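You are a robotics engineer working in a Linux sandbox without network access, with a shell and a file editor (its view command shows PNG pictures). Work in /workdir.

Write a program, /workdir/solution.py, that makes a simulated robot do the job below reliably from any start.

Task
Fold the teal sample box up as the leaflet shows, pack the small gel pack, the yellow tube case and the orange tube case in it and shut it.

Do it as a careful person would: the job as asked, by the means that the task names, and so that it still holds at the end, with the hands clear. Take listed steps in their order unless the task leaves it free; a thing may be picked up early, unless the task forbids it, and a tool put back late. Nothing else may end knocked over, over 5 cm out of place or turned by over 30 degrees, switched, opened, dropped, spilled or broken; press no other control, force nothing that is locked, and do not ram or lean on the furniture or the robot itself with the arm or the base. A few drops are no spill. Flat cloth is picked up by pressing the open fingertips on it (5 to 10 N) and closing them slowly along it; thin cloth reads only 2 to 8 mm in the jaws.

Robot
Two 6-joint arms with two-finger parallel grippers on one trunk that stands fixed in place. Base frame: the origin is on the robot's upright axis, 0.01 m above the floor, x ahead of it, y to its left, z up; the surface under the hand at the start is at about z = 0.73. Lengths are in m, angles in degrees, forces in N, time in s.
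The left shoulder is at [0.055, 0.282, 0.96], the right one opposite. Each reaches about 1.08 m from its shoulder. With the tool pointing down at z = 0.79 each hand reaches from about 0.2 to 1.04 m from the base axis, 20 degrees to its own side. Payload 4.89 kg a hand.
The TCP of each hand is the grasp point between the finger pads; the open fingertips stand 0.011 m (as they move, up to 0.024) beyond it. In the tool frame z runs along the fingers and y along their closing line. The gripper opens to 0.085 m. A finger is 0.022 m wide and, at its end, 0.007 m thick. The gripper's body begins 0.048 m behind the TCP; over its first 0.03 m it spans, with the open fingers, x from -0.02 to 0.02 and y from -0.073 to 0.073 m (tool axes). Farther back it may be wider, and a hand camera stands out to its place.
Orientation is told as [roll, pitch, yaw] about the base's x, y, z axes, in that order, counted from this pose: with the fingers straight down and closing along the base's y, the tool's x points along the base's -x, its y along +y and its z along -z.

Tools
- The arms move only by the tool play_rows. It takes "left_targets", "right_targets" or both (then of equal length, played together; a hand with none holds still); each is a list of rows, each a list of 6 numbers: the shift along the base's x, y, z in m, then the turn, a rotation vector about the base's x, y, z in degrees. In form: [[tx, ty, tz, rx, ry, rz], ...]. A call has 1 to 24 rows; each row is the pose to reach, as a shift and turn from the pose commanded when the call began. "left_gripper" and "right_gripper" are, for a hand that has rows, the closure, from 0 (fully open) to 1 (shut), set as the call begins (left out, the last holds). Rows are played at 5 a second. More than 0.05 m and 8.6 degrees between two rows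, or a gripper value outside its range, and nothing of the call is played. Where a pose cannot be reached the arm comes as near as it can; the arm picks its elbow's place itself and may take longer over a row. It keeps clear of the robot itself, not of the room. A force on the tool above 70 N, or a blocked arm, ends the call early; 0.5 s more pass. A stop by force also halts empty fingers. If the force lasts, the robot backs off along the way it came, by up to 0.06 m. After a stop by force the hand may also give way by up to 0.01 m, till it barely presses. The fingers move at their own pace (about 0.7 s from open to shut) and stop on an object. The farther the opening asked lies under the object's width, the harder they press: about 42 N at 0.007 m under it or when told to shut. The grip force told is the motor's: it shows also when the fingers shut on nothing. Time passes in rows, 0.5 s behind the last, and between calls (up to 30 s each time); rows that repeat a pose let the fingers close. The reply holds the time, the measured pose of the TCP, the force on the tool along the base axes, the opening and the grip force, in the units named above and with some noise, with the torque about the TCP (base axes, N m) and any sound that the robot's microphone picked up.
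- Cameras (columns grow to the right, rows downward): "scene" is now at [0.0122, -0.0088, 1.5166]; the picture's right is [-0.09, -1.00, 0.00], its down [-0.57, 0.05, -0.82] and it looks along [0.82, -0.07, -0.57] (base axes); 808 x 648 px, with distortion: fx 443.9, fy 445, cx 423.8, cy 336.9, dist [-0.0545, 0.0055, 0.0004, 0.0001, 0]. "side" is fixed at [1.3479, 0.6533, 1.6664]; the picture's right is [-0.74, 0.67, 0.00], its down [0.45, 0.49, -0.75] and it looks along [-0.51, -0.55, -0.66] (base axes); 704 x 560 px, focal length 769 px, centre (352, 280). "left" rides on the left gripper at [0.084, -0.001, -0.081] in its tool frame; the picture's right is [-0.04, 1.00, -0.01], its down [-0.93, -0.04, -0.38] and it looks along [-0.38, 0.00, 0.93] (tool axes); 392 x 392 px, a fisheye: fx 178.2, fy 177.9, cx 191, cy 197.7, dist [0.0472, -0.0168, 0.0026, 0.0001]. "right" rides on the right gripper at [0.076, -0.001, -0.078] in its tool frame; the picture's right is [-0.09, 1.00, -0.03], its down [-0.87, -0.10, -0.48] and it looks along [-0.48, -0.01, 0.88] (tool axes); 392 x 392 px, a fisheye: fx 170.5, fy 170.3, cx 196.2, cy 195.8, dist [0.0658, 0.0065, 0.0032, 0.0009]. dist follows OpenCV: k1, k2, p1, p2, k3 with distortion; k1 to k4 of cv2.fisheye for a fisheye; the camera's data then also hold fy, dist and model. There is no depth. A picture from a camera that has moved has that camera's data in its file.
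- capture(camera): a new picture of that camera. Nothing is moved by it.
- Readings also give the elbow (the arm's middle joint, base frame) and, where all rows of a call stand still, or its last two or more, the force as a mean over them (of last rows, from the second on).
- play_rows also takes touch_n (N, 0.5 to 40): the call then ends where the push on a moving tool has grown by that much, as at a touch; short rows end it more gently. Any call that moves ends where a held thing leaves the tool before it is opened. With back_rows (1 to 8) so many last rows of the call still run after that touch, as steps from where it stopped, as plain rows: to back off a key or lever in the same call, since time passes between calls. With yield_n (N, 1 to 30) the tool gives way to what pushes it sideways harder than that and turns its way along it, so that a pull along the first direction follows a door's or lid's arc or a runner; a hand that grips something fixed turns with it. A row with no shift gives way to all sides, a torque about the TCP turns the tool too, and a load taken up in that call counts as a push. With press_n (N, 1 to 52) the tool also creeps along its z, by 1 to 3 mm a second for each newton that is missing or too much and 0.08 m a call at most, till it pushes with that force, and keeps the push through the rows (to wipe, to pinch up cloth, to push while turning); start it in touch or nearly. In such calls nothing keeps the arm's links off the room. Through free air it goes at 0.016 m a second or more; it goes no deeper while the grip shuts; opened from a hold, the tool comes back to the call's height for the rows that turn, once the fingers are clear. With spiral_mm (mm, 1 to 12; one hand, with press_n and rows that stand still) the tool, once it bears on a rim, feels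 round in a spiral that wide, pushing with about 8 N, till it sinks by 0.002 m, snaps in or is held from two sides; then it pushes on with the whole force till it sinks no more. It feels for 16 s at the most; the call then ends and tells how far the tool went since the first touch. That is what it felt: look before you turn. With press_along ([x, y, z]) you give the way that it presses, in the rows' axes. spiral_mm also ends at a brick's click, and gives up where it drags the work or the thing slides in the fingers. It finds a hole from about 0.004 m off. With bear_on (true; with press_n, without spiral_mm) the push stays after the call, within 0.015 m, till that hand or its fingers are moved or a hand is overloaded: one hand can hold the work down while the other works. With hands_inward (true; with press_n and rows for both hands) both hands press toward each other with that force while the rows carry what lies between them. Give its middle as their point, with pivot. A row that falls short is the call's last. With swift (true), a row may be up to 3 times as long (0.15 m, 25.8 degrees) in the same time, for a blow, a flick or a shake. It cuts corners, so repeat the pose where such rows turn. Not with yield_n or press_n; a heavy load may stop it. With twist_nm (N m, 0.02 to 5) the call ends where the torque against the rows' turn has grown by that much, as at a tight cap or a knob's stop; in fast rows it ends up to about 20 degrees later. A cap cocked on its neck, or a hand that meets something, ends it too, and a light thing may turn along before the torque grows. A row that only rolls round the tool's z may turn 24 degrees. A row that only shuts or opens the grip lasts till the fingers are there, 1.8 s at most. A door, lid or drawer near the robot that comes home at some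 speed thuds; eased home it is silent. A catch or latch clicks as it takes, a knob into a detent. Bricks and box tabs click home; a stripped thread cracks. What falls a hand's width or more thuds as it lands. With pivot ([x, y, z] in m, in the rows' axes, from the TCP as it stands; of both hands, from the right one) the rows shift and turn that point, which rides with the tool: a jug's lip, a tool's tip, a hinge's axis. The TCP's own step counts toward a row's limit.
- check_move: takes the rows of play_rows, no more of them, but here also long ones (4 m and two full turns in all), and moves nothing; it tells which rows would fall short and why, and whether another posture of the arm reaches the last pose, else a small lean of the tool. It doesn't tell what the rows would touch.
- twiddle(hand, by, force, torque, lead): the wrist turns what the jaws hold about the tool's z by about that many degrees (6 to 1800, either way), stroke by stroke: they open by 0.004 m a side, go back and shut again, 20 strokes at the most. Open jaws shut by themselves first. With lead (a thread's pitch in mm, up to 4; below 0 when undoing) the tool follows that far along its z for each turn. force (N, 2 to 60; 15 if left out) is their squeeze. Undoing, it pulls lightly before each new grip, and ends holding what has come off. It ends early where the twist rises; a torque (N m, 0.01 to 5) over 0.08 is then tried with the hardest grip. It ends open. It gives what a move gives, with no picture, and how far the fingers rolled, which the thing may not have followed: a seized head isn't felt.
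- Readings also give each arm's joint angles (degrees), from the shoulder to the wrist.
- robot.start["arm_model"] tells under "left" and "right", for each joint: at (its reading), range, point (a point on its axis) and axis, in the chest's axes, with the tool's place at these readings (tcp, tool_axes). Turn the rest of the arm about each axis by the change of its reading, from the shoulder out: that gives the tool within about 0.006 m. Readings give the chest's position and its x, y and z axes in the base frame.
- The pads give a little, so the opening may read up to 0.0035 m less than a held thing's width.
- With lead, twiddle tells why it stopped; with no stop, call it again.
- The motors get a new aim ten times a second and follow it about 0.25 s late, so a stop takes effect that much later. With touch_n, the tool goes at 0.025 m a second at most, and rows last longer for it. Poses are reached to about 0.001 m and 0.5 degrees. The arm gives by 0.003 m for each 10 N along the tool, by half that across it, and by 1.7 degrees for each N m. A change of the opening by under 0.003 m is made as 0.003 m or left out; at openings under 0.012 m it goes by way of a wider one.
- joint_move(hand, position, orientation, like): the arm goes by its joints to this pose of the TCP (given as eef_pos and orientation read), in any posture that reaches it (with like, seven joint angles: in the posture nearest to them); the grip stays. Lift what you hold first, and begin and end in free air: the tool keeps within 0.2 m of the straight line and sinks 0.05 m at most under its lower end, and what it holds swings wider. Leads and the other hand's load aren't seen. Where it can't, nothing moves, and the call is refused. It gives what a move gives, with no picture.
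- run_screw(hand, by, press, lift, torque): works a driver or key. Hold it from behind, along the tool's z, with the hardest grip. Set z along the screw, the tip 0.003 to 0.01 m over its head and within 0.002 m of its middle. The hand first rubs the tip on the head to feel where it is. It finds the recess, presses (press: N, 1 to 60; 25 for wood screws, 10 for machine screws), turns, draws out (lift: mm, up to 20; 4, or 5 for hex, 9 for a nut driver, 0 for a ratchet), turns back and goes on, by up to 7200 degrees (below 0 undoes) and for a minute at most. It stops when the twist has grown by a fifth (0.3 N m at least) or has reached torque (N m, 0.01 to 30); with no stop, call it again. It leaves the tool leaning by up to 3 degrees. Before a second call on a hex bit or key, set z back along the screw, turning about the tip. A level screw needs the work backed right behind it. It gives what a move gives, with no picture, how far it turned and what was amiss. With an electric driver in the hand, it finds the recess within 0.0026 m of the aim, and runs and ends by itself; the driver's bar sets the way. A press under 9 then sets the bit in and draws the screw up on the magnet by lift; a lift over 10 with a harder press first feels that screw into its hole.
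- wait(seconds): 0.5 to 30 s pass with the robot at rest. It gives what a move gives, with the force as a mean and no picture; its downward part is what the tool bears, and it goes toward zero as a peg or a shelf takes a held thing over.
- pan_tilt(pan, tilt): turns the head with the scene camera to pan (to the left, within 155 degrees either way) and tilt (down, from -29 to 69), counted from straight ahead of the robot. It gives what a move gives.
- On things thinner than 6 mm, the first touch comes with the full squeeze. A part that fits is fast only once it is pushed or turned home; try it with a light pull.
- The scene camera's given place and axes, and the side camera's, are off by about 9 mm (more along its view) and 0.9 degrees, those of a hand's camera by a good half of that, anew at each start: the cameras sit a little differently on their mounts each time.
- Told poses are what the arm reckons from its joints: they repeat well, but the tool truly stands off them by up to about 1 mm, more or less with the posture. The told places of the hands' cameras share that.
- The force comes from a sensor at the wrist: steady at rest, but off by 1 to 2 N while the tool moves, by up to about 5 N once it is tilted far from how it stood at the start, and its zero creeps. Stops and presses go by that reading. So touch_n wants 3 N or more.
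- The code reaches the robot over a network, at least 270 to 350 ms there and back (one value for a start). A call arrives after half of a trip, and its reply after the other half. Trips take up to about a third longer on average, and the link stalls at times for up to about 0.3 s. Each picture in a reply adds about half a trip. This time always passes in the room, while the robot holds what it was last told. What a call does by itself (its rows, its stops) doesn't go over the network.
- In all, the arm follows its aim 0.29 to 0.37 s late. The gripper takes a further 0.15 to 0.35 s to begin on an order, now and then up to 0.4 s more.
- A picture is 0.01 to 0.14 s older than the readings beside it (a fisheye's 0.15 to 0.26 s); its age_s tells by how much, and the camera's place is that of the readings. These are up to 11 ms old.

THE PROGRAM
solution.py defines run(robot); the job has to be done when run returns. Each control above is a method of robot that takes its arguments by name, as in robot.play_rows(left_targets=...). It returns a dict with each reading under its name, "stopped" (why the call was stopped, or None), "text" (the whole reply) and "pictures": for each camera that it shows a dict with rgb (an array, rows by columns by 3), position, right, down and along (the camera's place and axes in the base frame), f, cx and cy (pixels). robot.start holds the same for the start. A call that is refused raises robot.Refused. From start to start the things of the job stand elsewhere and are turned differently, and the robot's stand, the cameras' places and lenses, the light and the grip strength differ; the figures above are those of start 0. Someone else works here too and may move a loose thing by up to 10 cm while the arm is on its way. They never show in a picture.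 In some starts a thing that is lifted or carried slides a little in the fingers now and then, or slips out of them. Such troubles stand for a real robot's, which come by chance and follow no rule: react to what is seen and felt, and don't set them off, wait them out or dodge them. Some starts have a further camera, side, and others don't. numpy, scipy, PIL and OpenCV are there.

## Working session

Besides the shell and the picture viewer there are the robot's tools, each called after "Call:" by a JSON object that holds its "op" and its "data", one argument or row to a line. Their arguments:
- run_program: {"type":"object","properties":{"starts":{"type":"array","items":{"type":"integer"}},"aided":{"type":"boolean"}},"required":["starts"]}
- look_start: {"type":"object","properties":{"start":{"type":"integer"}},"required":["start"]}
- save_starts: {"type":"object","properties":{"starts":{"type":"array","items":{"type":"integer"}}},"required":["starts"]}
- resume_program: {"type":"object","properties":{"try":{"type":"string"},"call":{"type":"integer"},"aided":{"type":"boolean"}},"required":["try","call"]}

Start 0 reads:
time_s: 0.0
left_eef_pos: [0.6783, 0.2655, 1.0017]
left_orientation: [0.1, -0.1, 0.1]
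left_ft_force: [0.0, 0.0, 0.0]
left_moment: [0.0, 0.0, 0.0]
left_width: 0.0852
left_grasp_force: 0.1
left_joint angles: [1.9, 20.4, 0.0, 86.6, 107.0, 90.1, 2.0]
left_elbow: [0.2079, 0.4081, 1.3581]
right_eef_pos: [0.6256, -0.3437, 1.0522]
right_orientation: [0.0, 0.0, -0.1]
right_ft_force: [0.0, 0.0, 0.0]
right_moment: [0.0, 0.0, 0.0]
right_width: 0.0852
right_grasp_force: 0.0
right_joint angles: [-5.9, 9.8, 0.0, 92.7, 102.5, 90.0, -5.8]
right_elbow: [0.132, -0.4203, 1.379]
chest position: [-0.0001, 0.0, 0.96]
chest axes: [[1.0, 0.0002, 0.0], [-0.0002, 1.0, 0.0], [0.0, 0.0, 1.0]]
head pan, tilt: [-5.1, 35.0]
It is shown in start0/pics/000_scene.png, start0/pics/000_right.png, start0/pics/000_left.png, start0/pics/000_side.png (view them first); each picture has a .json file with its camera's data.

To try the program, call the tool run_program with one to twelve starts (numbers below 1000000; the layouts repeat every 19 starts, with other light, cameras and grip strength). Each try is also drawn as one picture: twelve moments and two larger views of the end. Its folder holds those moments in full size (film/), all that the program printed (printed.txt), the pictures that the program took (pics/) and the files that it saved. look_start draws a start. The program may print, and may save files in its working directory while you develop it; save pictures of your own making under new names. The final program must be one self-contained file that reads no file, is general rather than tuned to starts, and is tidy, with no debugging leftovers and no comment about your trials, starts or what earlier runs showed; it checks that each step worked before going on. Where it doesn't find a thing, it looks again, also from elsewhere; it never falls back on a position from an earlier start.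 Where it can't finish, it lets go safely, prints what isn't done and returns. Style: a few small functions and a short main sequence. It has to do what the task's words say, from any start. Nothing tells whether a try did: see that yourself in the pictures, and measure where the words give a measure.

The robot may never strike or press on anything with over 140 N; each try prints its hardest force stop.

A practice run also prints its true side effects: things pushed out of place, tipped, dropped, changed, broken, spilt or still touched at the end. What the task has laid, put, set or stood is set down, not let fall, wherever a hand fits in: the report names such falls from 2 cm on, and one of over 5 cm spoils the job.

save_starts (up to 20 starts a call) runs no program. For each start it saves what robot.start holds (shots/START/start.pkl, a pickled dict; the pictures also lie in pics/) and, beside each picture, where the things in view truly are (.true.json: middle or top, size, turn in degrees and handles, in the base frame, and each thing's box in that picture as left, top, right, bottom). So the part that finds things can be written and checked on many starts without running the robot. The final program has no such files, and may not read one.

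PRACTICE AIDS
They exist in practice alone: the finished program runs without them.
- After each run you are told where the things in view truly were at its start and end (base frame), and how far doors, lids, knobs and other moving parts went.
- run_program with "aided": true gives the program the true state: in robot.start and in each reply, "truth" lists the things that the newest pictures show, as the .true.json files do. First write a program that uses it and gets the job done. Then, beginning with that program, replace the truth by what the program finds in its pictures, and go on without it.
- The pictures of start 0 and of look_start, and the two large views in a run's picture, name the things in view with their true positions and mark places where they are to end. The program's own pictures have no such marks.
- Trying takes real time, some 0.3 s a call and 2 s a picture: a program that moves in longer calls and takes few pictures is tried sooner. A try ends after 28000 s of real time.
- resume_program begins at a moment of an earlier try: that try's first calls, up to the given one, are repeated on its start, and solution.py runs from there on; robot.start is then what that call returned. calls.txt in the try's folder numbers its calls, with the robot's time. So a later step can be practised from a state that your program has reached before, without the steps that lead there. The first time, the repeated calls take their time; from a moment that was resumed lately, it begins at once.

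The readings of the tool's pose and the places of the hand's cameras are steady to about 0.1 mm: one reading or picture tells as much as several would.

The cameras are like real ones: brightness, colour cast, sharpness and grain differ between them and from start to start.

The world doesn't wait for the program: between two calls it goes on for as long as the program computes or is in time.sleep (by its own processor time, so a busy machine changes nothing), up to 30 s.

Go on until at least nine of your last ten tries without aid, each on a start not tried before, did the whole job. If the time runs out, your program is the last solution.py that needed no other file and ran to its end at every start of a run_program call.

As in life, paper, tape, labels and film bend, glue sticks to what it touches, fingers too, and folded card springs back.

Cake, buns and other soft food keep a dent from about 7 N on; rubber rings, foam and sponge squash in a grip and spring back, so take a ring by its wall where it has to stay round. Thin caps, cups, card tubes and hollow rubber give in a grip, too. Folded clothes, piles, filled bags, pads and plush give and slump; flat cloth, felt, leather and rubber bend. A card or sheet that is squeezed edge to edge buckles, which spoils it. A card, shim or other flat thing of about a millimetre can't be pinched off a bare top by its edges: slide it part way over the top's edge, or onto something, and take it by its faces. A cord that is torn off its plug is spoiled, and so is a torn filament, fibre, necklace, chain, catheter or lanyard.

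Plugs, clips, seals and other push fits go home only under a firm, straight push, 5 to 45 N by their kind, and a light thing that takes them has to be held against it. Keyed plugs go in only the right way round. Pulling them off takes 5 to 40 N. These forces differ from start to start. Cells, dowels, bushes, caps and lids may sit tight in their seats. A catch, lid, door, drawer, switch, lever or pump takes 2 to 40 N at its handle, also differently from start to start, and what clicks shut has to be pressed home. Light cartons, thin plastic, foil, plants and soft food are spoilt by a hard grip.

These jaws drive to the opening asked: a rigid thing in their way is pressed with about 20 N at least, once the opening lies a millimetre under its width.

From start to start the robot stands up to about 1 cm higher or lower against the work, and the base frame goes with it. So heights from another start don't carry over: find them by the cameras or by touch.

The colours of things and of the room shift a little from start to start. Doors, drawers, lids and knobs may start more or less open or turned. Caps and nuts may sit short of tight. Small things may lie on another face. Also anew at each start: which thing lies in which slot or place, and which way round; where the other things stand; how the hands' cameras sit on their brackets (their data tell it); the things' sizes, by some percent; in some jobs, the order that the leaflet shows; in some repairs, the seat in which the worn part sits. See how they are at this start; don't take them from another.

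```bash
cd /workdir; ls -laR . | head -50; cat start0/pics/*.json; nproc; free -g; python3 -V; pip list 2>/dev/null
```

```text
.:
total 16
drwxr-xr-x  4 agent agent 4096 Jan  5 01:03 .
drwxr-xr-x 22 root  root  4096 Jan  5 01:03 ..
drwxr-xr-x  2 agent agent 4096 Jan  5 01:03 pics
drwxr-xr-x  3 agent agent 4096 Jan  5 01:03 start0

./pics:
total 8
drwxr-xr-x 2 agent agent 4096 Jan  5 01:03 .
drwxr-xr-x 4 agent agent 4096 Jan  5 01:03 ..

./start0:
total 12
drwxr-xr-x 3 agent agent 4096 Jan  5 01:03 .
drwxr-xr-x 4 agent agent 4096 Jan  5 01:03 ..
drwxr-xr-x 2 agent agent 4096 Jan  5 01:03 pics

./start0/pics:
total 1812
drwxr-xr-x 2 agent agent   4096 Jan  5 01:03 .
drwxr-xr-x 3 agent agent   4096 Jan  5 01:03 ..
-rw-r--r-- 1 agent agent    274 Jan  1  1970 000_left.json
-rw-r--r-- 1 agent agent 255462 Jan  1  1970 000_left.png
-rw-r--r-- 1 agent agent    274 Jan  1  1970 000_right.json
-rw-r--r-- 1 agent agent 246631 Jan  1  1970 000_right.png
-rw-r--r-- 1 agent agent    275 Jan  1  1970 000_scene.json
-rw-r--r-- 1 agent agent 682775 Jan  1  1970 000_scene.png
-rw-r--r-- 1 agent agent    196 Jan  1  1970 000_side.json
-rw-r--r-- 1 agent agent 635122 Jan  1  1970 000_side.png
{"position": [0.5935, 0.2633, 1.0825], "right": [0.0341, 0.9993, 0.012], "down": [0.9244, -0.0361, 0.3797], "along": [0.3799, -0.0018, -0.9251], "f": 178.2, "cx": 191.0, "cy": 197.7, "fy": 177.9, "dist": [0.0472, -0.0168, 0.0026, 0.0001], "model": "fisheye", "age_s": 0.238}{"position": [0.5507, -0.3447, 1.1301], "right": [0.092, 0.9952, 0.0331], "down": [0.8709, -0.0967, 0.4819], "along": [0.4829, -0.0154, -0.8756], "f": 170.5, "cx": 196.2, "cy": 195.8, "fy": 170.3, "dist": [0.0658, 0.0065, 0.0032, 0.0009], "model": "fisheye", "age_s": 0.186}{"position": [0.0122, -0.0088, 1.5166], "right": [-0.0891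, -0.996, 0.0], "down": [-0.5706, 0.051, -0.8196], "along": [0.8164, -0.073, -0.5729], "f": 443.9, "cx": 423.8, "cy": 336.9, "fy": 445.0, "dist": [-0.0545, 0.0055, 0.0004, 0.0001, 0], "model": "radial", "age_s": 0.094}{"position": [1.3479, 0.6533, 1.6664], "right": [-0.7386, 0.6742, 0.0], "down": [0.4455, 0.488, -0.7506], "along": [-0.506, -0.5544, -0.6608], "f": 769.3, "cx": 352.0, "cy": 280.0, "age_s": 0.076}2
               total        used        free      shared  buff/cache   available
Mem:               3           0           3           0           0           3
Swap:              0           0           0
Python 3.13.15
```

View /workdir/start0/pics/000_scene.png

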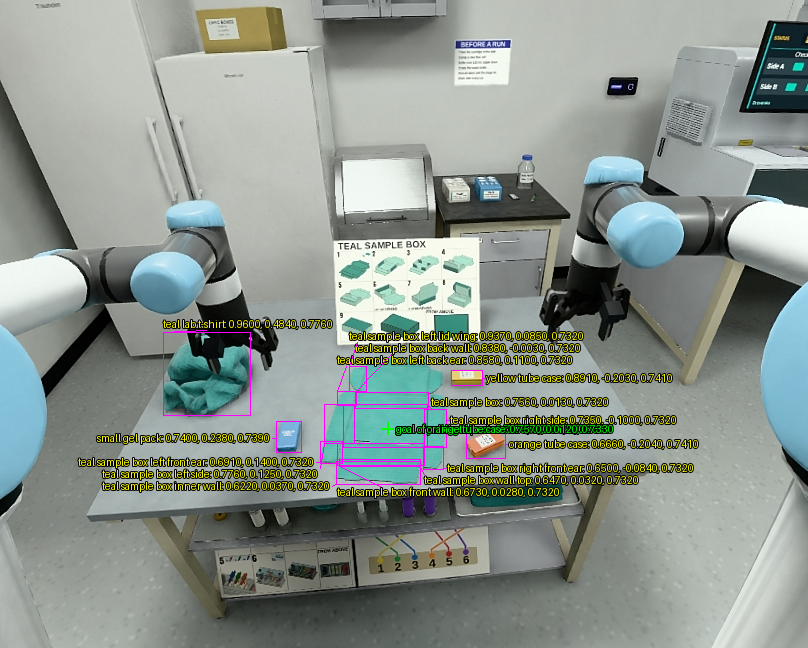

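View /workdir/start0/pics/000_right.png

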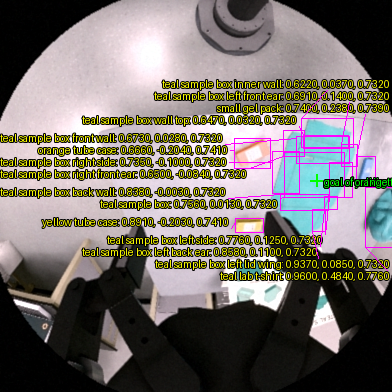

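View /workdir/start0/pics/000_left.png

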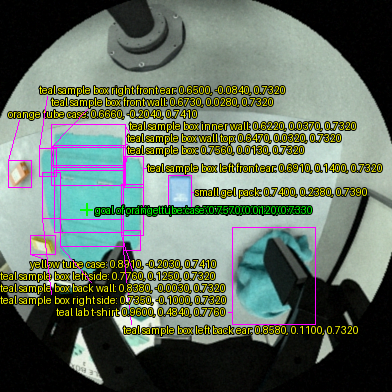

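View /workdir/start0/pics/000_side.png

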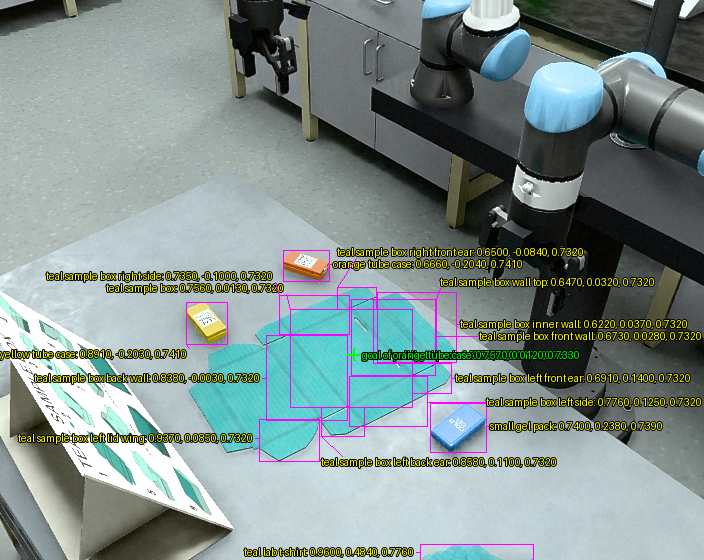

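Call:
{"op": "save_starts", "data": {
  "starts": [0,1,2,3,4,5,6,7,8,9,10,11,12,13,14,15,16,17,18]
}}

```text
shots/0: start.pkl, pics/000_scene.true.json, pics/000_right.true.json, pics/000_left.true.json, pics/000_side.true.json
shots/1: start.pkl, pics/000_scene.true.json, pics/000_right.true.json, pics/000_left.true.json, pics/000_side.true.json
shots/2: start.pkl, pics/000_scene.true.json, pics/000_right.true.json, pics/000_left.true.json, pics/000_side.true.json
shots/3: start.pkl, pics/000_scene.true.json, pics/000_right.true.json, pics/000_left.true.json, pics/000_side.true.json
shots/4: start.pkl, pics/000_scene.true.json, pics/000_right.true.json, pics/000_left.true.json, pics/000_side.true.json
shots/5: start.pkl, pics/000_scene.true.json, pics/000_right.true.json, pics/000_left.true.json, pics/000_side.true.json
shots/6: start.pkl, pics/000_scene.true.json, pics/000_right.true.json, pics/000_left.true.json, pics/000_side.true.json
shots/7: start.pkl, pics/000_scene.true.json, pics/000_right.true.json, pics/000_left.true.json, pics/000_side.true.json
shots/8: start.pkl, pics/000_scene.true.json, pics/000_right.true.json, pics/000_left.true.json, pics/000_side.true.json
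shots/9: start.pkl, pics/000_scene.true.json, pics/000_right.true.json, pics/000_left.true.json, pics/000_side.true.json
shots/10: start.pkl, pics/000_scene.true.json, pics/000_right.true.json, pics/000_left.true.json, pics/000_side.true.json
shots/11: start.pkl, pics/000_scene.true.json, pics/000_right.true.json, pics/000_left.true.json, pics/000_side.true.json
shots/12: start.pkl, pics/000_scene.true.json, pics/000_right.true.json, pics/000_left.true.json, pics/000_side.true.json
shots/13: start.pkl, pics/000_scene.true.json, pics/000_right.true.json, pics/000_left.true.json, pics/000_side.true.json
shots/14: start.pkl, pics/000_scene.true.json, pics/000_right.true.json, pics/000_left.true.json, pics/000_side.true.json
shots/15: start.pkl, pics/000_scene.true.json, pics/000_right.true.json, pics/000_left.true.json, pics/000_side.true.json
shots/16: start.pkl, pics/000_scene.true.json, pics/000_right.true.json, pics/000_left.true.json, pics/000_side.true.json
shots/17: start.pkl, pics/000_scene.true.json, pics/000_right.true.json, pics/000_left.true.json, pics/000_side.true.json
shots/18: start.pkl, pics/000_scene.true.json, pics/000_right.true.json, pics/000_left.true.json, pics/000_side.true.json
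```

```bash
cd /workdir; ls shots/0 shots/0/pics; for c in scene side left right; do echo $c; cat shots/0/pics/000_$c.true.json; echo; done; python3 -c "
import pickle
s=pickle.load(open('shots/0/start.pkl','rb'))
for k,v in s.items():
    if k=='pictures':
        for c,p in v.items(): print(c,{a:(b.shape if a=='rgb' else b) for a,b in p.items()})
    else: print(k,v)
"; python3 -c "
import pkgutil
print([m.name for m in pkgutil.iter_modules() if 'site-packages' in str(m.module_finder)])"
```

```text
shots/0:
pics
start.pkl

shots/0/pics:
000_left.json
000_left.png
000_left.true.json
000_right.json
000_right.png
000_right.true.json
000_scene.json
000_scene.png
000_scene.true.json
000_side.json
000_side.png
000_side.true.json
scene
{"time_s": 0.0, "things": [{"name": "teal sample box", "centre": [0.756, 0.013, 0.732], "size": [0.183, 0.123, 0.003], "yaw": -100.0, "tilt": 0, "foot_top_z": [0.73, 0.733], "box": [343, 404, 427, 447]}, {"name": "small gel pack", "centre": [0.74, 0.238, 0.739], "corners": [[0.779, 0.216, 0.739], [0.78, 0.259, 0.739], [0.7, 0.26, 0.731], [0.699, 0.217, 0.731]], "top_z": 0.748, "box": [276, 421, 301, 452]}, {"name": "teal sample box inside", "top": [0.757, 0.012, 0.733], "size": [0.156, 0.086], "yaw": -100.0}, {"name": "yellow tube case", "centre": [0.891, -0.203, 0.741], "size": [0.037, 0.08, 0.021], "yaw": -7.0, "tilt": 0, "foot_top_z": [0.73, 0.751], "box": [451, 370, 482, 385]}, {"name": "orange tube case", "centre": [0.666, -0.204, 0.741], "size": [0.037, 0.08, 0.021], "yaw": -158.0, "tilt": 0, "foot_top_z": [0.73, 0.751], "box": [466, 429, 505, 458]}, {"name": "teal sample box left front ear", "centre": [0.691, 0.14, 0.732], "handles": [[0.667, 0.135, 0.732]], "moves": "turns", "axis": [0.18, 0.98, 0.0], "pivot": [0.719, 0.136, 0.732],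 "now": -0.0, "shut_open": [90.0, 0.0], "box": [320, 441, 342, 463]}, {"name": "teal sample box left side", "centre": [0.776, 0.125, 0.732], "moves": "turns", "axis": [0.98, -0.18, 0.0], "pivot": [0.772, 0.103, 0.732], "now": 0.0, "shut_open": [90.0, 0.0], "box": [324, 404, 354, 443]}, {"name": "teal sample box wall top", "centre": [0.647, 0.032, 0.732], "moves": "turns", "axis": [0.18, 0.98, 0.0], "pivot": [0.651, 0.032, 0.732], "now": -0.0, "shut_open": [90.0, 0.0], "box": [339, 459, 420, 466]}, {"name": "teal sample box inner wall", "centre": [0.622, 0.037, 0.732], "handles": [[0.608, 0.04, 0.732]], "moves": "turns", "axis": [0.18, 0.98, 0.0], "pivot": [0.644, 0.033, 0.732], "now": 0.0, "shut_open": [90.0, 0.0], "box": [336, 461, 420, 484]}, {"name": "teal sample box front wall", "centre": [0.673, 0.028, 0.732], "moves": "turns", "axis": [0.18, 0.98, 0.0], "pivot": [0.695, 0.024, 0.732], "now": -0.0, "shut_open": [90.0, 0.0], "box": [337, 443, 424, 465]}, {"name": "teal sample box left back ear", "centre": [0.858, 0.11, 0.732], "handles": [[0.875, 0.097, 0.732]], "moves": "turns", "axis": [-0.18, -0.98, 0.0], "pivot": [0.833, 0.115, 0.732], "now": 0.0, "shut_open": [90.0, 0.0], "box": [337, 391, 356, 405]}, {"name": "teal sample box back wall", "centre": [0.838, -0.003, 0.732], "moves": "turns", "axis": [-0.18, -0.98, 0.0], "pivot": [0.816, 0.001, 0.732], "now": -0.0, "shut_open": [90.0, 0.0], "box": [355, 392, 428, 408]}, {"name": "teal sample box right front ear", "centre": [0.65, -0.084, 0.732], "handles": [[0.629, -0.076, 0.732]], "moves": "turns", "axis": [0.18, 0.98, 0.0], "pivot": [0.678, -0.09, 0.732], "now": -0.0, "shut_open": [90.0, 0.0], "box": [423, 446, 443, 469]}, {"name": "teal sample box left lid wing", "centre": [0.937, 0.085, 0.732], "handles": [[0.95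, 0.095, 0.732]], "moves": "turns", "axis": [0.98, -0.18, 0.0], "pivot": [0.932, 0.069, 0.732], "now": 0.0, "shut_open": [90.0, 0.0], "box": [349, 366, 366, 391]}, {"name": "teal sample box right side", "centre": [0.735, -0.1, 0.732], "moves": "turns", "axis": [-0.98, 0.18, 0.0], "pivot": [0.739, -0.077, 0.732], "now": 0.0, "shut_open": [90.0, 0.0], "box": [424, 409, 446, 447]}, {"name": "teal lab t-shirt", "centre": [0.96, 0.484, 0.776], "corners": [[1.062, 0.579, 0.745], [0.866, 0.566, 0.735], [0.842, 0.44, 0.739], [1.045, 0.396, 0.799]], "top_z": 0.871, "own_corners": [[1.002, 0.582, 0.732], [0.984, 0.551, 0.732], [0.921, 0.582, 0.761], [0.934, 0.58, 0.734]], "lies_open": 0.12, "neck": [0.938, 0.426, 0.809], "box": [163, 332, 250, 415]}]}
side
{"time_s": 0.0, "things": [{"name": "teal sample box", "centre": [0.756, 0.013, 0.732], "size": [0.183, 0.123, 0.003], "yaw": -100.0, "tilt": 0, "foot_top_z": [0.73, 0.733], "box": [290, 309, 412, 407]}, {"name": "small gel pack", "centre": [0.74, 0.238, 0.739], "corners": [[0.779, 0.216, 0.739], [0.78, 0.259, 0.739], [0.7, 0.26, 0.731], [0.699, 0.217, 0.731]], "top_z": 0.748, "box": [430, 403, 486, 452]}, {"name": "teal sample box inside", "top": [0.757, 0.012, 0.733], "size": [0.156, 0.086], "yaw": -100.0}, {"name": "yellow tube case", "centre": [0.891, -0.203, 0.741], "size": [0.037, 0.08, 0.021], "yaw": -7.0, "tilt": 0, "foot_top_z": [0.73, 0.751], "box": [186, 302, 227, 344]}, {"name": "orange tube case", "centre": [0.666, -0.204, 0.741], "size": [0.037, 0.08, 0.021], "yaw": -158.0, "tilt": 0, "foot_top_z": [0.73, 0.751], "box": [283, 250, 329, 281]}, {"name": "teal sample box left front ear", "centre": [0.691, 0.14, 0.732], "handles": [[0.667, 0.135, 0.732]], "moves": "turns", "axis": [0.18, 0.98, 0.0], "pivot": [0.719, 0.136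, 0.732], "now": -0.0, "shut_open": [90.0, 0.0], "box": [412, 363, 451, 393]}, {"name": "teal sample box left side", "centre": [0.776, 0.125, 0.732], "moves": "turns", "axis": [0.98, -0.18, 0.0], "pivot": [0.772, 0.103, 0.732], "now": 0.0, "shut_open": [90.0, 0.0], "box": [349, 376, 427, 426]}, {"name": "teal sample box wall top", "centre": [0.647, 0.032, 0.732], "moves": "turns", "axis": [0.18, 0.98, 0.0], "pivot": [0.651, 0.032, 0.732], "now": -0.0, "shut_open": [90.0, 0.0], "box": [373, 299, 436, 363]}, {"name": "teal sample box inner wall", "centre": [0.622, 0.037, 0.732], "handles": [[0.608, 0.04, 0.732]], "moves": "turns", "axis": [0.18, 0.98, 0.0], "pivot": [0.644, 0.033, 0.732], "now": 0.0, "shut_open": [90.0, 0.0], "box": [377, 292, 456, 362]}, {"name": "teal sample box front wall", "centre": [0.673, 0.028, 0.732], "moves": "turns", "axis": [0.18, 0.98, 0.0], "pivot": [0.695, 0.024, 0.732], "now": -0.0, "shut_open": [90.0, 0.0], "box": [351, 299, 435, 375]}, {"name": "teal sample box left back ear", "centre": [0.858, 0.11, 0.732], "handles": [[0.875, 0.097, 0.732]], "moves": "turns", "axis": [-0.18, -0.98, 0.0], "pivot": [0.833, 0.115, 0.732], "now": 0.0, "shut_open": [90.0, 0.0], "box": [321, 407, 364, 436]}, {"name": "teal sample box back wall", "centre": [0.838, -0.003, 0.732], "moves": "turns", "axis": [-0.18, -0.98, 0.0], "pivot": [0.816, 0.001, 0.732], "now": -0.0, "shut_open": [90.0, 0.0], "box": [266, 335, 347, 420]}, {"name": "teal sample box right front ear", "centre": [0.65, -0.084, 0.732], "handles": [[0.629, -0.076, 0.732]], "moves": "turns", "axis": [0.18, 0.98, 0.0], "pivot": [0.678, -0.09, 0.732], "now": -0.0, "shut_open": [90.0, 0.0], "box": [337, 287, 376, 309]}, {"name": "teal sample box left lid wing", "centre": [0.937, 0.085, 0.732], "handles":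 [[0.95, 0.095, 0.732]], "moves": "turns", "axis": [0.98, -0.18, 0.0], "pivot": [0.932, 0.069, 0.732], "now": 0.0, "shut_open": [90.0, 0.0], "box": [259, 419, 319, 461]}, {"name": "teal sample box right side", "centre": [0.735, -0.1, 0.732], "moves": "turns", "axis": [-0.98, 0.18, 0.0], "pivot": [0.739, -0.077, 0.732], "now": 0.0, "shut_open": [90.0, 0.0], "box": [279, 295, 349, 334]}, {"name": "teal lab t-shirt", "centre": [0.96, 0.484, 0.776], "corners": [[1.062, 0.579, 0.745], [0.866, 0.566, 0.735], [0.842, 0.44, 0.739], [1.045, 0.396, 0.799]], "top_z": 0.871, "own_corners": [[1.002, 0.582, 0.732], [0.984, 0.551, 0.732], [0.921, 0.582, 0.761], [0.934, 0.58, 0.734]], "lies_open": 0.12, "neck": [0.938, 0.426, 0.809], "box": [420, 544, 533, 560]}]}
left
{"time_s": 0.0, "things": [{"name": "teal sample box", "centre": [0.756, 0.013, 0.732], "size": [0.183, 0.123, 0.003], "yaw": -100.0, "tilt": 0, "foot_top_z": [0.73, 0.733], "box": [54, 170, 123, 232]}, {"name": "small gel pack", "centre": [0.74, 0.238, 0.739], "corners": [[0.779, 0.216, 0.739], [0.78, 0.259, 0.739], [0.7, 0.26, 0.731], [0.699, 0.217, 0.731]], "top_z": 0.748, "box": [168, 175, 191, 214]}, {"name": "teal sample box inside", "top": [0.757, 0.012, 0.733], "size": [0.156, 0.086], "yaw": -100.0}, {"name": "yellow tube case", "centre": [0.891, -0.203, 0.741], "size": [0.037, 0.08, 0.021], "yaw": -7.0, "tilt": 0, "foot_top_z": [0.73, 0.751], "box": [30, 235, 55, 254]}, {"name": "orange tube case", "centre": [0.666, -0.204, 0.741], "size": [0.037, 0.08, 0.021], "yaw": -158.0, "tilt": 0, "foot_top_z": [0.73, 0.751], "box": [8, 160, 31, 187]}, {"name": "teal sample box left front ear", "centre": [0.691, 0.14, 0.732], "handles": [[0.667, 0.135, 0.732]], "moves": "turns", "axis": [0.18, 0.98, 0.0], "pivot": [0.719, 0.136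, 0.732], "now": -0.0, "shut_open": [90.0, 0.0], "box": [124, 156, 143, 187]}, {"name": "teal sample box left side", "centre": [0.776, 0.125, 0.732], "moves": "turns", "axis": [0.98, -0.18, 0.0], "pivot": [0.772, 0.103, 0.732], "now": 0.0, "shut_open": [90.0, 0.0], "box": [121, 184, 143, 235]}, {"name": "teal sample box wall top", "centre": [0.647, 0.032, 0.732], "moves": "turns", "axis": [0.18, 0.98, 0.0], "pivot": [0.651, 0.032, 0.732], "now": -0.0, "shut_open": [90.0, 0.0], "box": [53, 145, 123, 167]}, {"name": "teal sample box inner wall", "centre": [0.622, 0.037, 0.732], "handles": [[0.608, 0.04, 0.732]], "moves": "turns", "axis": [0.18, 0.98, 0.0], "pivot": [0.644, 0.033, 0.732], "now": 0.0, "shut_open": [90.0, 0.0], "box": [51, 124, 125, 165]}, {"name": "teal sample box front wall", "centre": [0.673, 0.028, 0.732], "moves": "turns", "axis": [0.18, 0.98, 0.0], "pivot": [0.695, 0.024, 0.732], "now": -0.0, "shut_open": [90.0, 0.0], "box": [51, 147, 125, 185]}, {"name": "teal sample box left back ear", "centre": [0.858, 0.11, 0.732], "handles": [[0.875, 0.097, 0.732]], "moves": "turns", "axis": [-0.18, -0.98, 0.0], "pivot": [0.833, 0.115, 0.732], "now": 0.0, "shut_open": [90.0, 0.0], "box": [123, 230, 140, 250]}, {"name": "teal sample box back wall", "centre": [0.838, -0.003, 0.732], "moves": "turns", "axis": [-0.18, -0.98, 0.0], "pivot": [0.816, 0.001, 0.732], "now": -0.0, "shut_open": [90.0, 0.0], "box": [60, 219, 123, 246]}, {"name": "teal sample box right front ear", "centre": [0.65, -0.084, 0.732], "handles": [[0.629, -0.076, 0.732]], "moves": "turns", "axis": [0.18, 0.98, 0.0], "pivot": [0.678, -0.09, 0.732], "now": -0.0, "shut_open": [90.0, 0.0], "box": [39, 148, 56, 176]}, {"name": "teal sample box left lid wing", "centre": [0.937, 0.085, 0.732], "handles": [[0.95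, 0.095, 0.732]], "moves": "turns", "axis": [0.98, -0.18, 0.0], "pivot": [0.932, 0.069, 0.732], "now": 0.0, "shut_open": [90.0, 0.0]}, {"name": "teal sample box right side", "centre": [0.735, -0.1, 0.732], "moves": "turns", "axis": [-0.98, 0.18, 0.0], "pivot": [0.739, -0.077, 0.732], "now": 0.0, "shut_open": [90.0, 0.0], "box": [42, 172, 60, 218]}, {"name": "teal lab t-shirt", "centre": [0.96, 0.484, 0.776], "corners": [[1.062, 0.579, 0.745], [0.866, 0.566, 0.735], [0.842, 0.44, 0.739], [1.045, 0.396, 0.799]], "top_z": 0.871, "own_corners": [[1.002, 0.582, 0.732], [0.984, 0.551, 0.732], [0.921, 0.582, 0.761], [0.934, 0.58, 0.734]], "lies_open": 0.12, "neck": [0.938, 0.426, 0.809], "box": [232, 227, 315, 324]}]}
right
{"time_s": 0.0, "things": [{"name": "teal sample box", "centre": [0.756, 0.013, 0.732], "size": [0.183, 0.123, 0.003], "yaw": -100.0, "tilt": 0, "foot_top_z": [0.73, 0.733], "box": [284, 152, 344, 197]}, {"name": "small gel pack", "centre": [0.74, 0.238, 0.739], "corners": [[0.779, 0.216, 0.739], [0.78, 0.259, 0.739], [0.7, 0.26, 0.731], [0.699, 0.217, 0.731]], "top_z": 0.748, "box": [356, 156, 375, 181]}, {"name": "teal sample box inside", "top": [0.757, 0.012, 0.733], "size": [0.156, 0.086], "yaw": -100.0}, {"name": "yellow tube case", "centre": [0.891, -0.203, 0.741], "size": [0.037, 0.08, 0.021], "yaw": -7.0, "tilt": 0, "foot_top_z": [0.73, 0.751], "box": [235, 218, 263, 232]}, {"name": "orange tube case", "centre": [0.666, -0.204, 0.741], "size": [0.037, 0.08, 0.021], "yaw": -158.0, "tilt": 0, "foot_top_z": [0.73, 0.751], "box": [234, 138, 270, 168]}, {"name": "teal sample box left front ear", "centre": [0.691, 0.14, 0.732], "handles": [[0.667, 0.135, 0.732]], "moves": "turns", "axis": [0.18, 0.98, 0.0], "pivot": [0.719, 0.136, 0.732], "now": -0.0, "shut_open":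 [90.0, 0.0], "box": [341, 144, 357, 166]}, {"name": "teal sample box left side", "centre": [0.776, 0.125, 0.732], "moves": "turns", "axis": [0.98, -0.18, 0.0], "pivot": [0.772, 0.103, 0.732], "now": 0.0, "shut_open": [90.0, 0.0], "box": [329, 162, 352, 197]}, {"name": "teal sample box wall top", "centre": [0.647, 0.032, 0.732], "moves": "turns", "axis": [0.18, 0.98, 0.0], "pivot": [0.651, 0.032, 0.732], "now": -0.0, "shut_open": [90.0, 0.0], "box": [303, 135, 348, 148]}, {"name": "teal sample box inner wall", "centre": [0.622, 0.037, 0.732], "handles": [[0.608, 0.04, 0.732]], "moves": "turns", "axis": [0.18, 0.98, 0.0], "pivot": [0.644, 0.033, 0.732], "now": 0.0, "shut_open": [90.0, 0.0], "box": [301, 118, 353, 147]}, {"name": "teal sample box front wall", "centre": [0.673, 0.028, 0.732], "moves": "turns", "axis": [0.18, 0.98, 0.0], "pivot": [0.695, 0.024, 0.732], "now": -0.0, "shut_open": [90.0, 0.0], "box": [296, 136, 349, 163]}, {"name": "teal sample box left back ear", "centre": [0.858, 0.11, 0.732], "handles": [[0.875, 0.097, 0.732]], "moves": "turns", "axis": [-0.18, -0.98, 0.0], "pivot": [0.833, 0.115, 0.732], "now": 0.0, "shut_open": [90.0, 0.0], "box": [324, 196, 337, 209]}, {"name": "teal sample box back wall", "centre": [0.838, -0.003, 0.732], "moves": "turns", "axis": [-0.18, -0.98, 0.0], "pivot": [0.816, 0.001, 0.732], "now": -0.0, "shut_open": [90.0, 0.0], "box": [280, 194, 328, 210]}, {"name": "teal sample box right front ear", "centre": [0.65, -0.084, 0.732], "handles": [[0.629, -0.076, 0.732]], "moves": "turns", "axis": [0.18, 0.98, 0.0], "pivot": [0.678, -0.09, 0.732], "now": -0.0, "shut_open": [90.0, 0.0], "box": [283, 130, 304, 156]}, {"name": "teal sample box left lid wing", "centre": [0.937, 0.085, 0.732], "handles": [[0.95, 0.095, 0.732]], "moves":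 "turns", "axis": [0.98, -0.18, 0.0], "pivot": [0.932, 0.069, 0.732], "now": 0.0, "shut_open": [90.0, 0.0], "box": [312, 209, 325, 231]}, {"name": "teal sample box right side", "centre": [0.735, -0.1, 0.732], "moves": "turns", "axis": [-0.98, 0.18, 0.0], "pivot": [0.739, -0.077, 0.732], "now": 0.0, "shut_open": [90.0, 0.0], "box": [272, 151, 299, 193]}, {"name": "teal lab t-shirt", "centre": [0.96, 0.484, 0.776], "corners": [[1.062, 0.579, 0.745], [0.866, 0.566, 0.735], [0.842, 0.44, 0.739], [1.045, 0.396, 0.799]], "top_z": 0.871, "own_corners": [[1.002, 0.582, 0.732], [0.984, 0.551, 0.732], [0.921, 0.582, 0.761], [0.934, 0.58, 0.734]], "lies_open": 0.12, "neck": [0.938, 0.426, 0.809], "box": [365, 187, 409, 247]}]}
stopped None
text time_s: 0.0
left_eef_pos: [0.6783, 0.2655, 1.0017]
left_orientation: [0.1, -0.1, 0.1]
left_ft_force: [0.0, 0.0, 0.0]
left_moment: [0.0, 0.0, 0.0]
left_width: 0.0852
left_grasp_force: 0.1
left_joint angles: [1.9, 20.4, 0.0, 86.6, 107.0, 90.1, 2.0]
left_elbow: [0.2079, 0.4081, 1.3581]
right_eef_pos: [0.6256, -0.3437, 1.0522]
right_orientation: [0.0, 0.0, -0.1]
right_ft_force: [0.0, 0.0, 0.0]
right_moment: [0.0, 0.0, 0.0]
right_width: 0.0852
right_grasp_force: 0.0
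right_joint angles: [-5.9, 9.8, 0.0, 92.7, 102.5, 90.0, -5.8]
right_elbow: [0.132, -0.4203, 1.379]
chest position: [-0.0001, 0.0, 0.96]
chest axes: [[1.0, 0.0002, 0.0], [-0.0002, 1.0, 0.0], [0.0, 0.0, 1.0]]
head pan, tilt: [-5.1, 35.0]
time_s 0.0
left_eef_pos [0.6783, 0.2655, 1.0017]
left_orientation [0.1, -0.1, 0.1]
left_ft_force [0.0, 0.0, 0.0]
left_moment [0.0, 0.0, 0.0]
left_width 0.0852
left_grasp_force 0.1
left_joint angles [1.9, 20.4, 0.0, 86.6, 107.0, 90.1, 2.0]
left_elbow [0.2079, 0.4081, 1.3581]
right_eef_pos [0.6256, -0.3437, 1.0522]
right_orientation [0.0, 0.0, -0.1]
right_ft_force [0.0, 0.0, 0.0]
right_moment [0.0, 0.0, 0.0]
right_width 0.0852
right_grasp_force 0.0
right_joint angles [-5.9, 9.8, 0.0, 92.7, 102.5, 90.0, -5.8]
right_elbow [0.132, -0.4203, 1.379]
chest position [-0.0001, 0.0, 0.96]
chest axes [[1.0, 0.0002, 0.0], [-0.0002, 1.0, 0.0], [0.0, 0.0, 1.0]]
head pan, tilt [-5.1, 35.0]
scene {'position': array([ 0.0122, -0.0088,  1.5166]), 'right': array([-0.0891, -0.996 ,  0.    ]), 'down': array([-0.5706,  0.051 , -0.8196]), 'along': array([ 0.8164, -0.073 , -0.5729]), 'f': 443.9, 'cx': 423.8, 'cy': 336.9, 'fy': 445.0, 'dist': array([-0.0545,  0.0055,  0.0004,  0.0001,  0.    ]), 'model': 'radial', 'age_s': 0.094, 'rgb': (648, 808, 3)}
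right {'position': array([ 0.5507, -0.3447,  1.1301]), 'right': array([0.092 , 0.9952, 0.0331]), 'down': array([ 0.8709, -0.0967,  0.4819]), 'along': array([ 0.4829, -0.0154, -0.8756]), 'f': 170.5, 'cx': 196.2, 'cy': 195.8, 'fy': 170.3, 'dist': array([0.0658, 0.0065, 0.0032, 0.0009]), 'model': 'fisheye', 'age_s': 0.186, 'rgb': (392, 392, 3)}
left {'position': array([0.5935, 0.2633, 1.0825]), 'right': array([0.0341, 0.9993, 0.012 ]), 'down': array([ 0.9244, -0.0361,  0.3797]), 'along': array([ 0.3799, -0.0018, -0.9251]), 'f': 178.2, 'cx': 191.0, 'cy': 197.7, 'fy': 177.9, 'dist': array([ 0.0472, -0.0168,  0.0026,  0.0001]), 'model': 'fisheye', 'age_s': 0.238, 'rgb': (392, 392, 3)}
side {'position': array([1.3479, 0.6533, 1.6664]), 'right': array([-0.7386,  0.6742,  0.    ]), 'down': array([ 0.4455,  0.488 , -0.7506]), 'along': array([-0.506 , -0.5544, -0.6608]), 'f': 769.3, 'cx': 352.0, 'cy': 280.0, 'age_s': 0.076, 'rgb': (560, 704, 3)}
arm_model {'left': {'at': [1.95, 20.43, 0.0, 86.55, 107.04, 90.11, 2.02], 'range': [[-170.0, 170.0], [-95.0, 112.0], [0.0, 0.0], [2.0, 164.0], [-66.0, 273.0], [-170.0, 170.0], [-175.0, 175.0]], 'point': [[0.06, 0.42, 0.0], [0.0553, 0.2821, 0.0], [0.0553, 0.2821, 0.0], [0.2081, 0.408, 0.3983], [0.5827, 0.3952, 0.2837], [0.5784, 0.2683, 0.2837], [0.6785, 0.2651, 0.1838]], 'axis': [[0.0, 0.0, -1.0], [0.0339, 0.9994, 0.0], [0.0, 0.0, 0.0], [0.0339, 0.9994, 0.0], [-0.0339, -0.9994, 0.0], [0.9994, -0.0339, 0.0009], [-0.0009, -0.0018, 1.0]], 'slides': [False, False, False, False, False, False, False], 'tcp': [0.6786, 0.2654, 0.0418], 'tool_axes': [[-1.0, -0.0013, -0.0009], [-0.0013, 1.0, 0.0018], [0.0009, 0.0018, -1.0]]}, 'right': {'at': [-5.91, 9.75, 0.0, 92.74, 102.49, 89.95, -5.85], 'range': [[-170.0, 170.0], [-95.0, 112.0], [0.0, 0.0], [2.0, 164.0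], [-66.0, 273.0], [-170.0, 170.0], [-175.0, 175.0]], 'point': [[0.06, -0.42, 0.0], [0.0742, -0.2827, 0.0], [0.0742, -0.2827, 0.0], [0.1323, -0.4205, 0.4189], [0.513, -0.4599, 0.3341], [0.5261, -0.3336, 0.3341], [0.6256, -0.3438, 0.2341]], 'axis': [[0.0, 0.0, 1.0], [0.103, 0.9947, 0.0], [0.0, 0.0, 0.0], [0.103, 0.9947, 0.0], [-0.103, -0.9947, 0.0], [-0.9947, 0.103, 0.0001], [0.0, 0.0008, -1.0]], 'slides': [False, False, False, False, False, False, False], 'tcp': [0.6256, -0.3437, 0.092], 'tool_axes': [[-1.0, 0.0011, 0.0], [0.0011, 1.0, 0.0008], [0.0, 0.0008, -1.0]]}}
['OpenGL', 'PIL', 'absl', 'etils', 'fsspec', 'glfw', 'importlib_resources', 'mujoco', 'numpy', 'scipy', 'typing_extensions', 'zipp']
```

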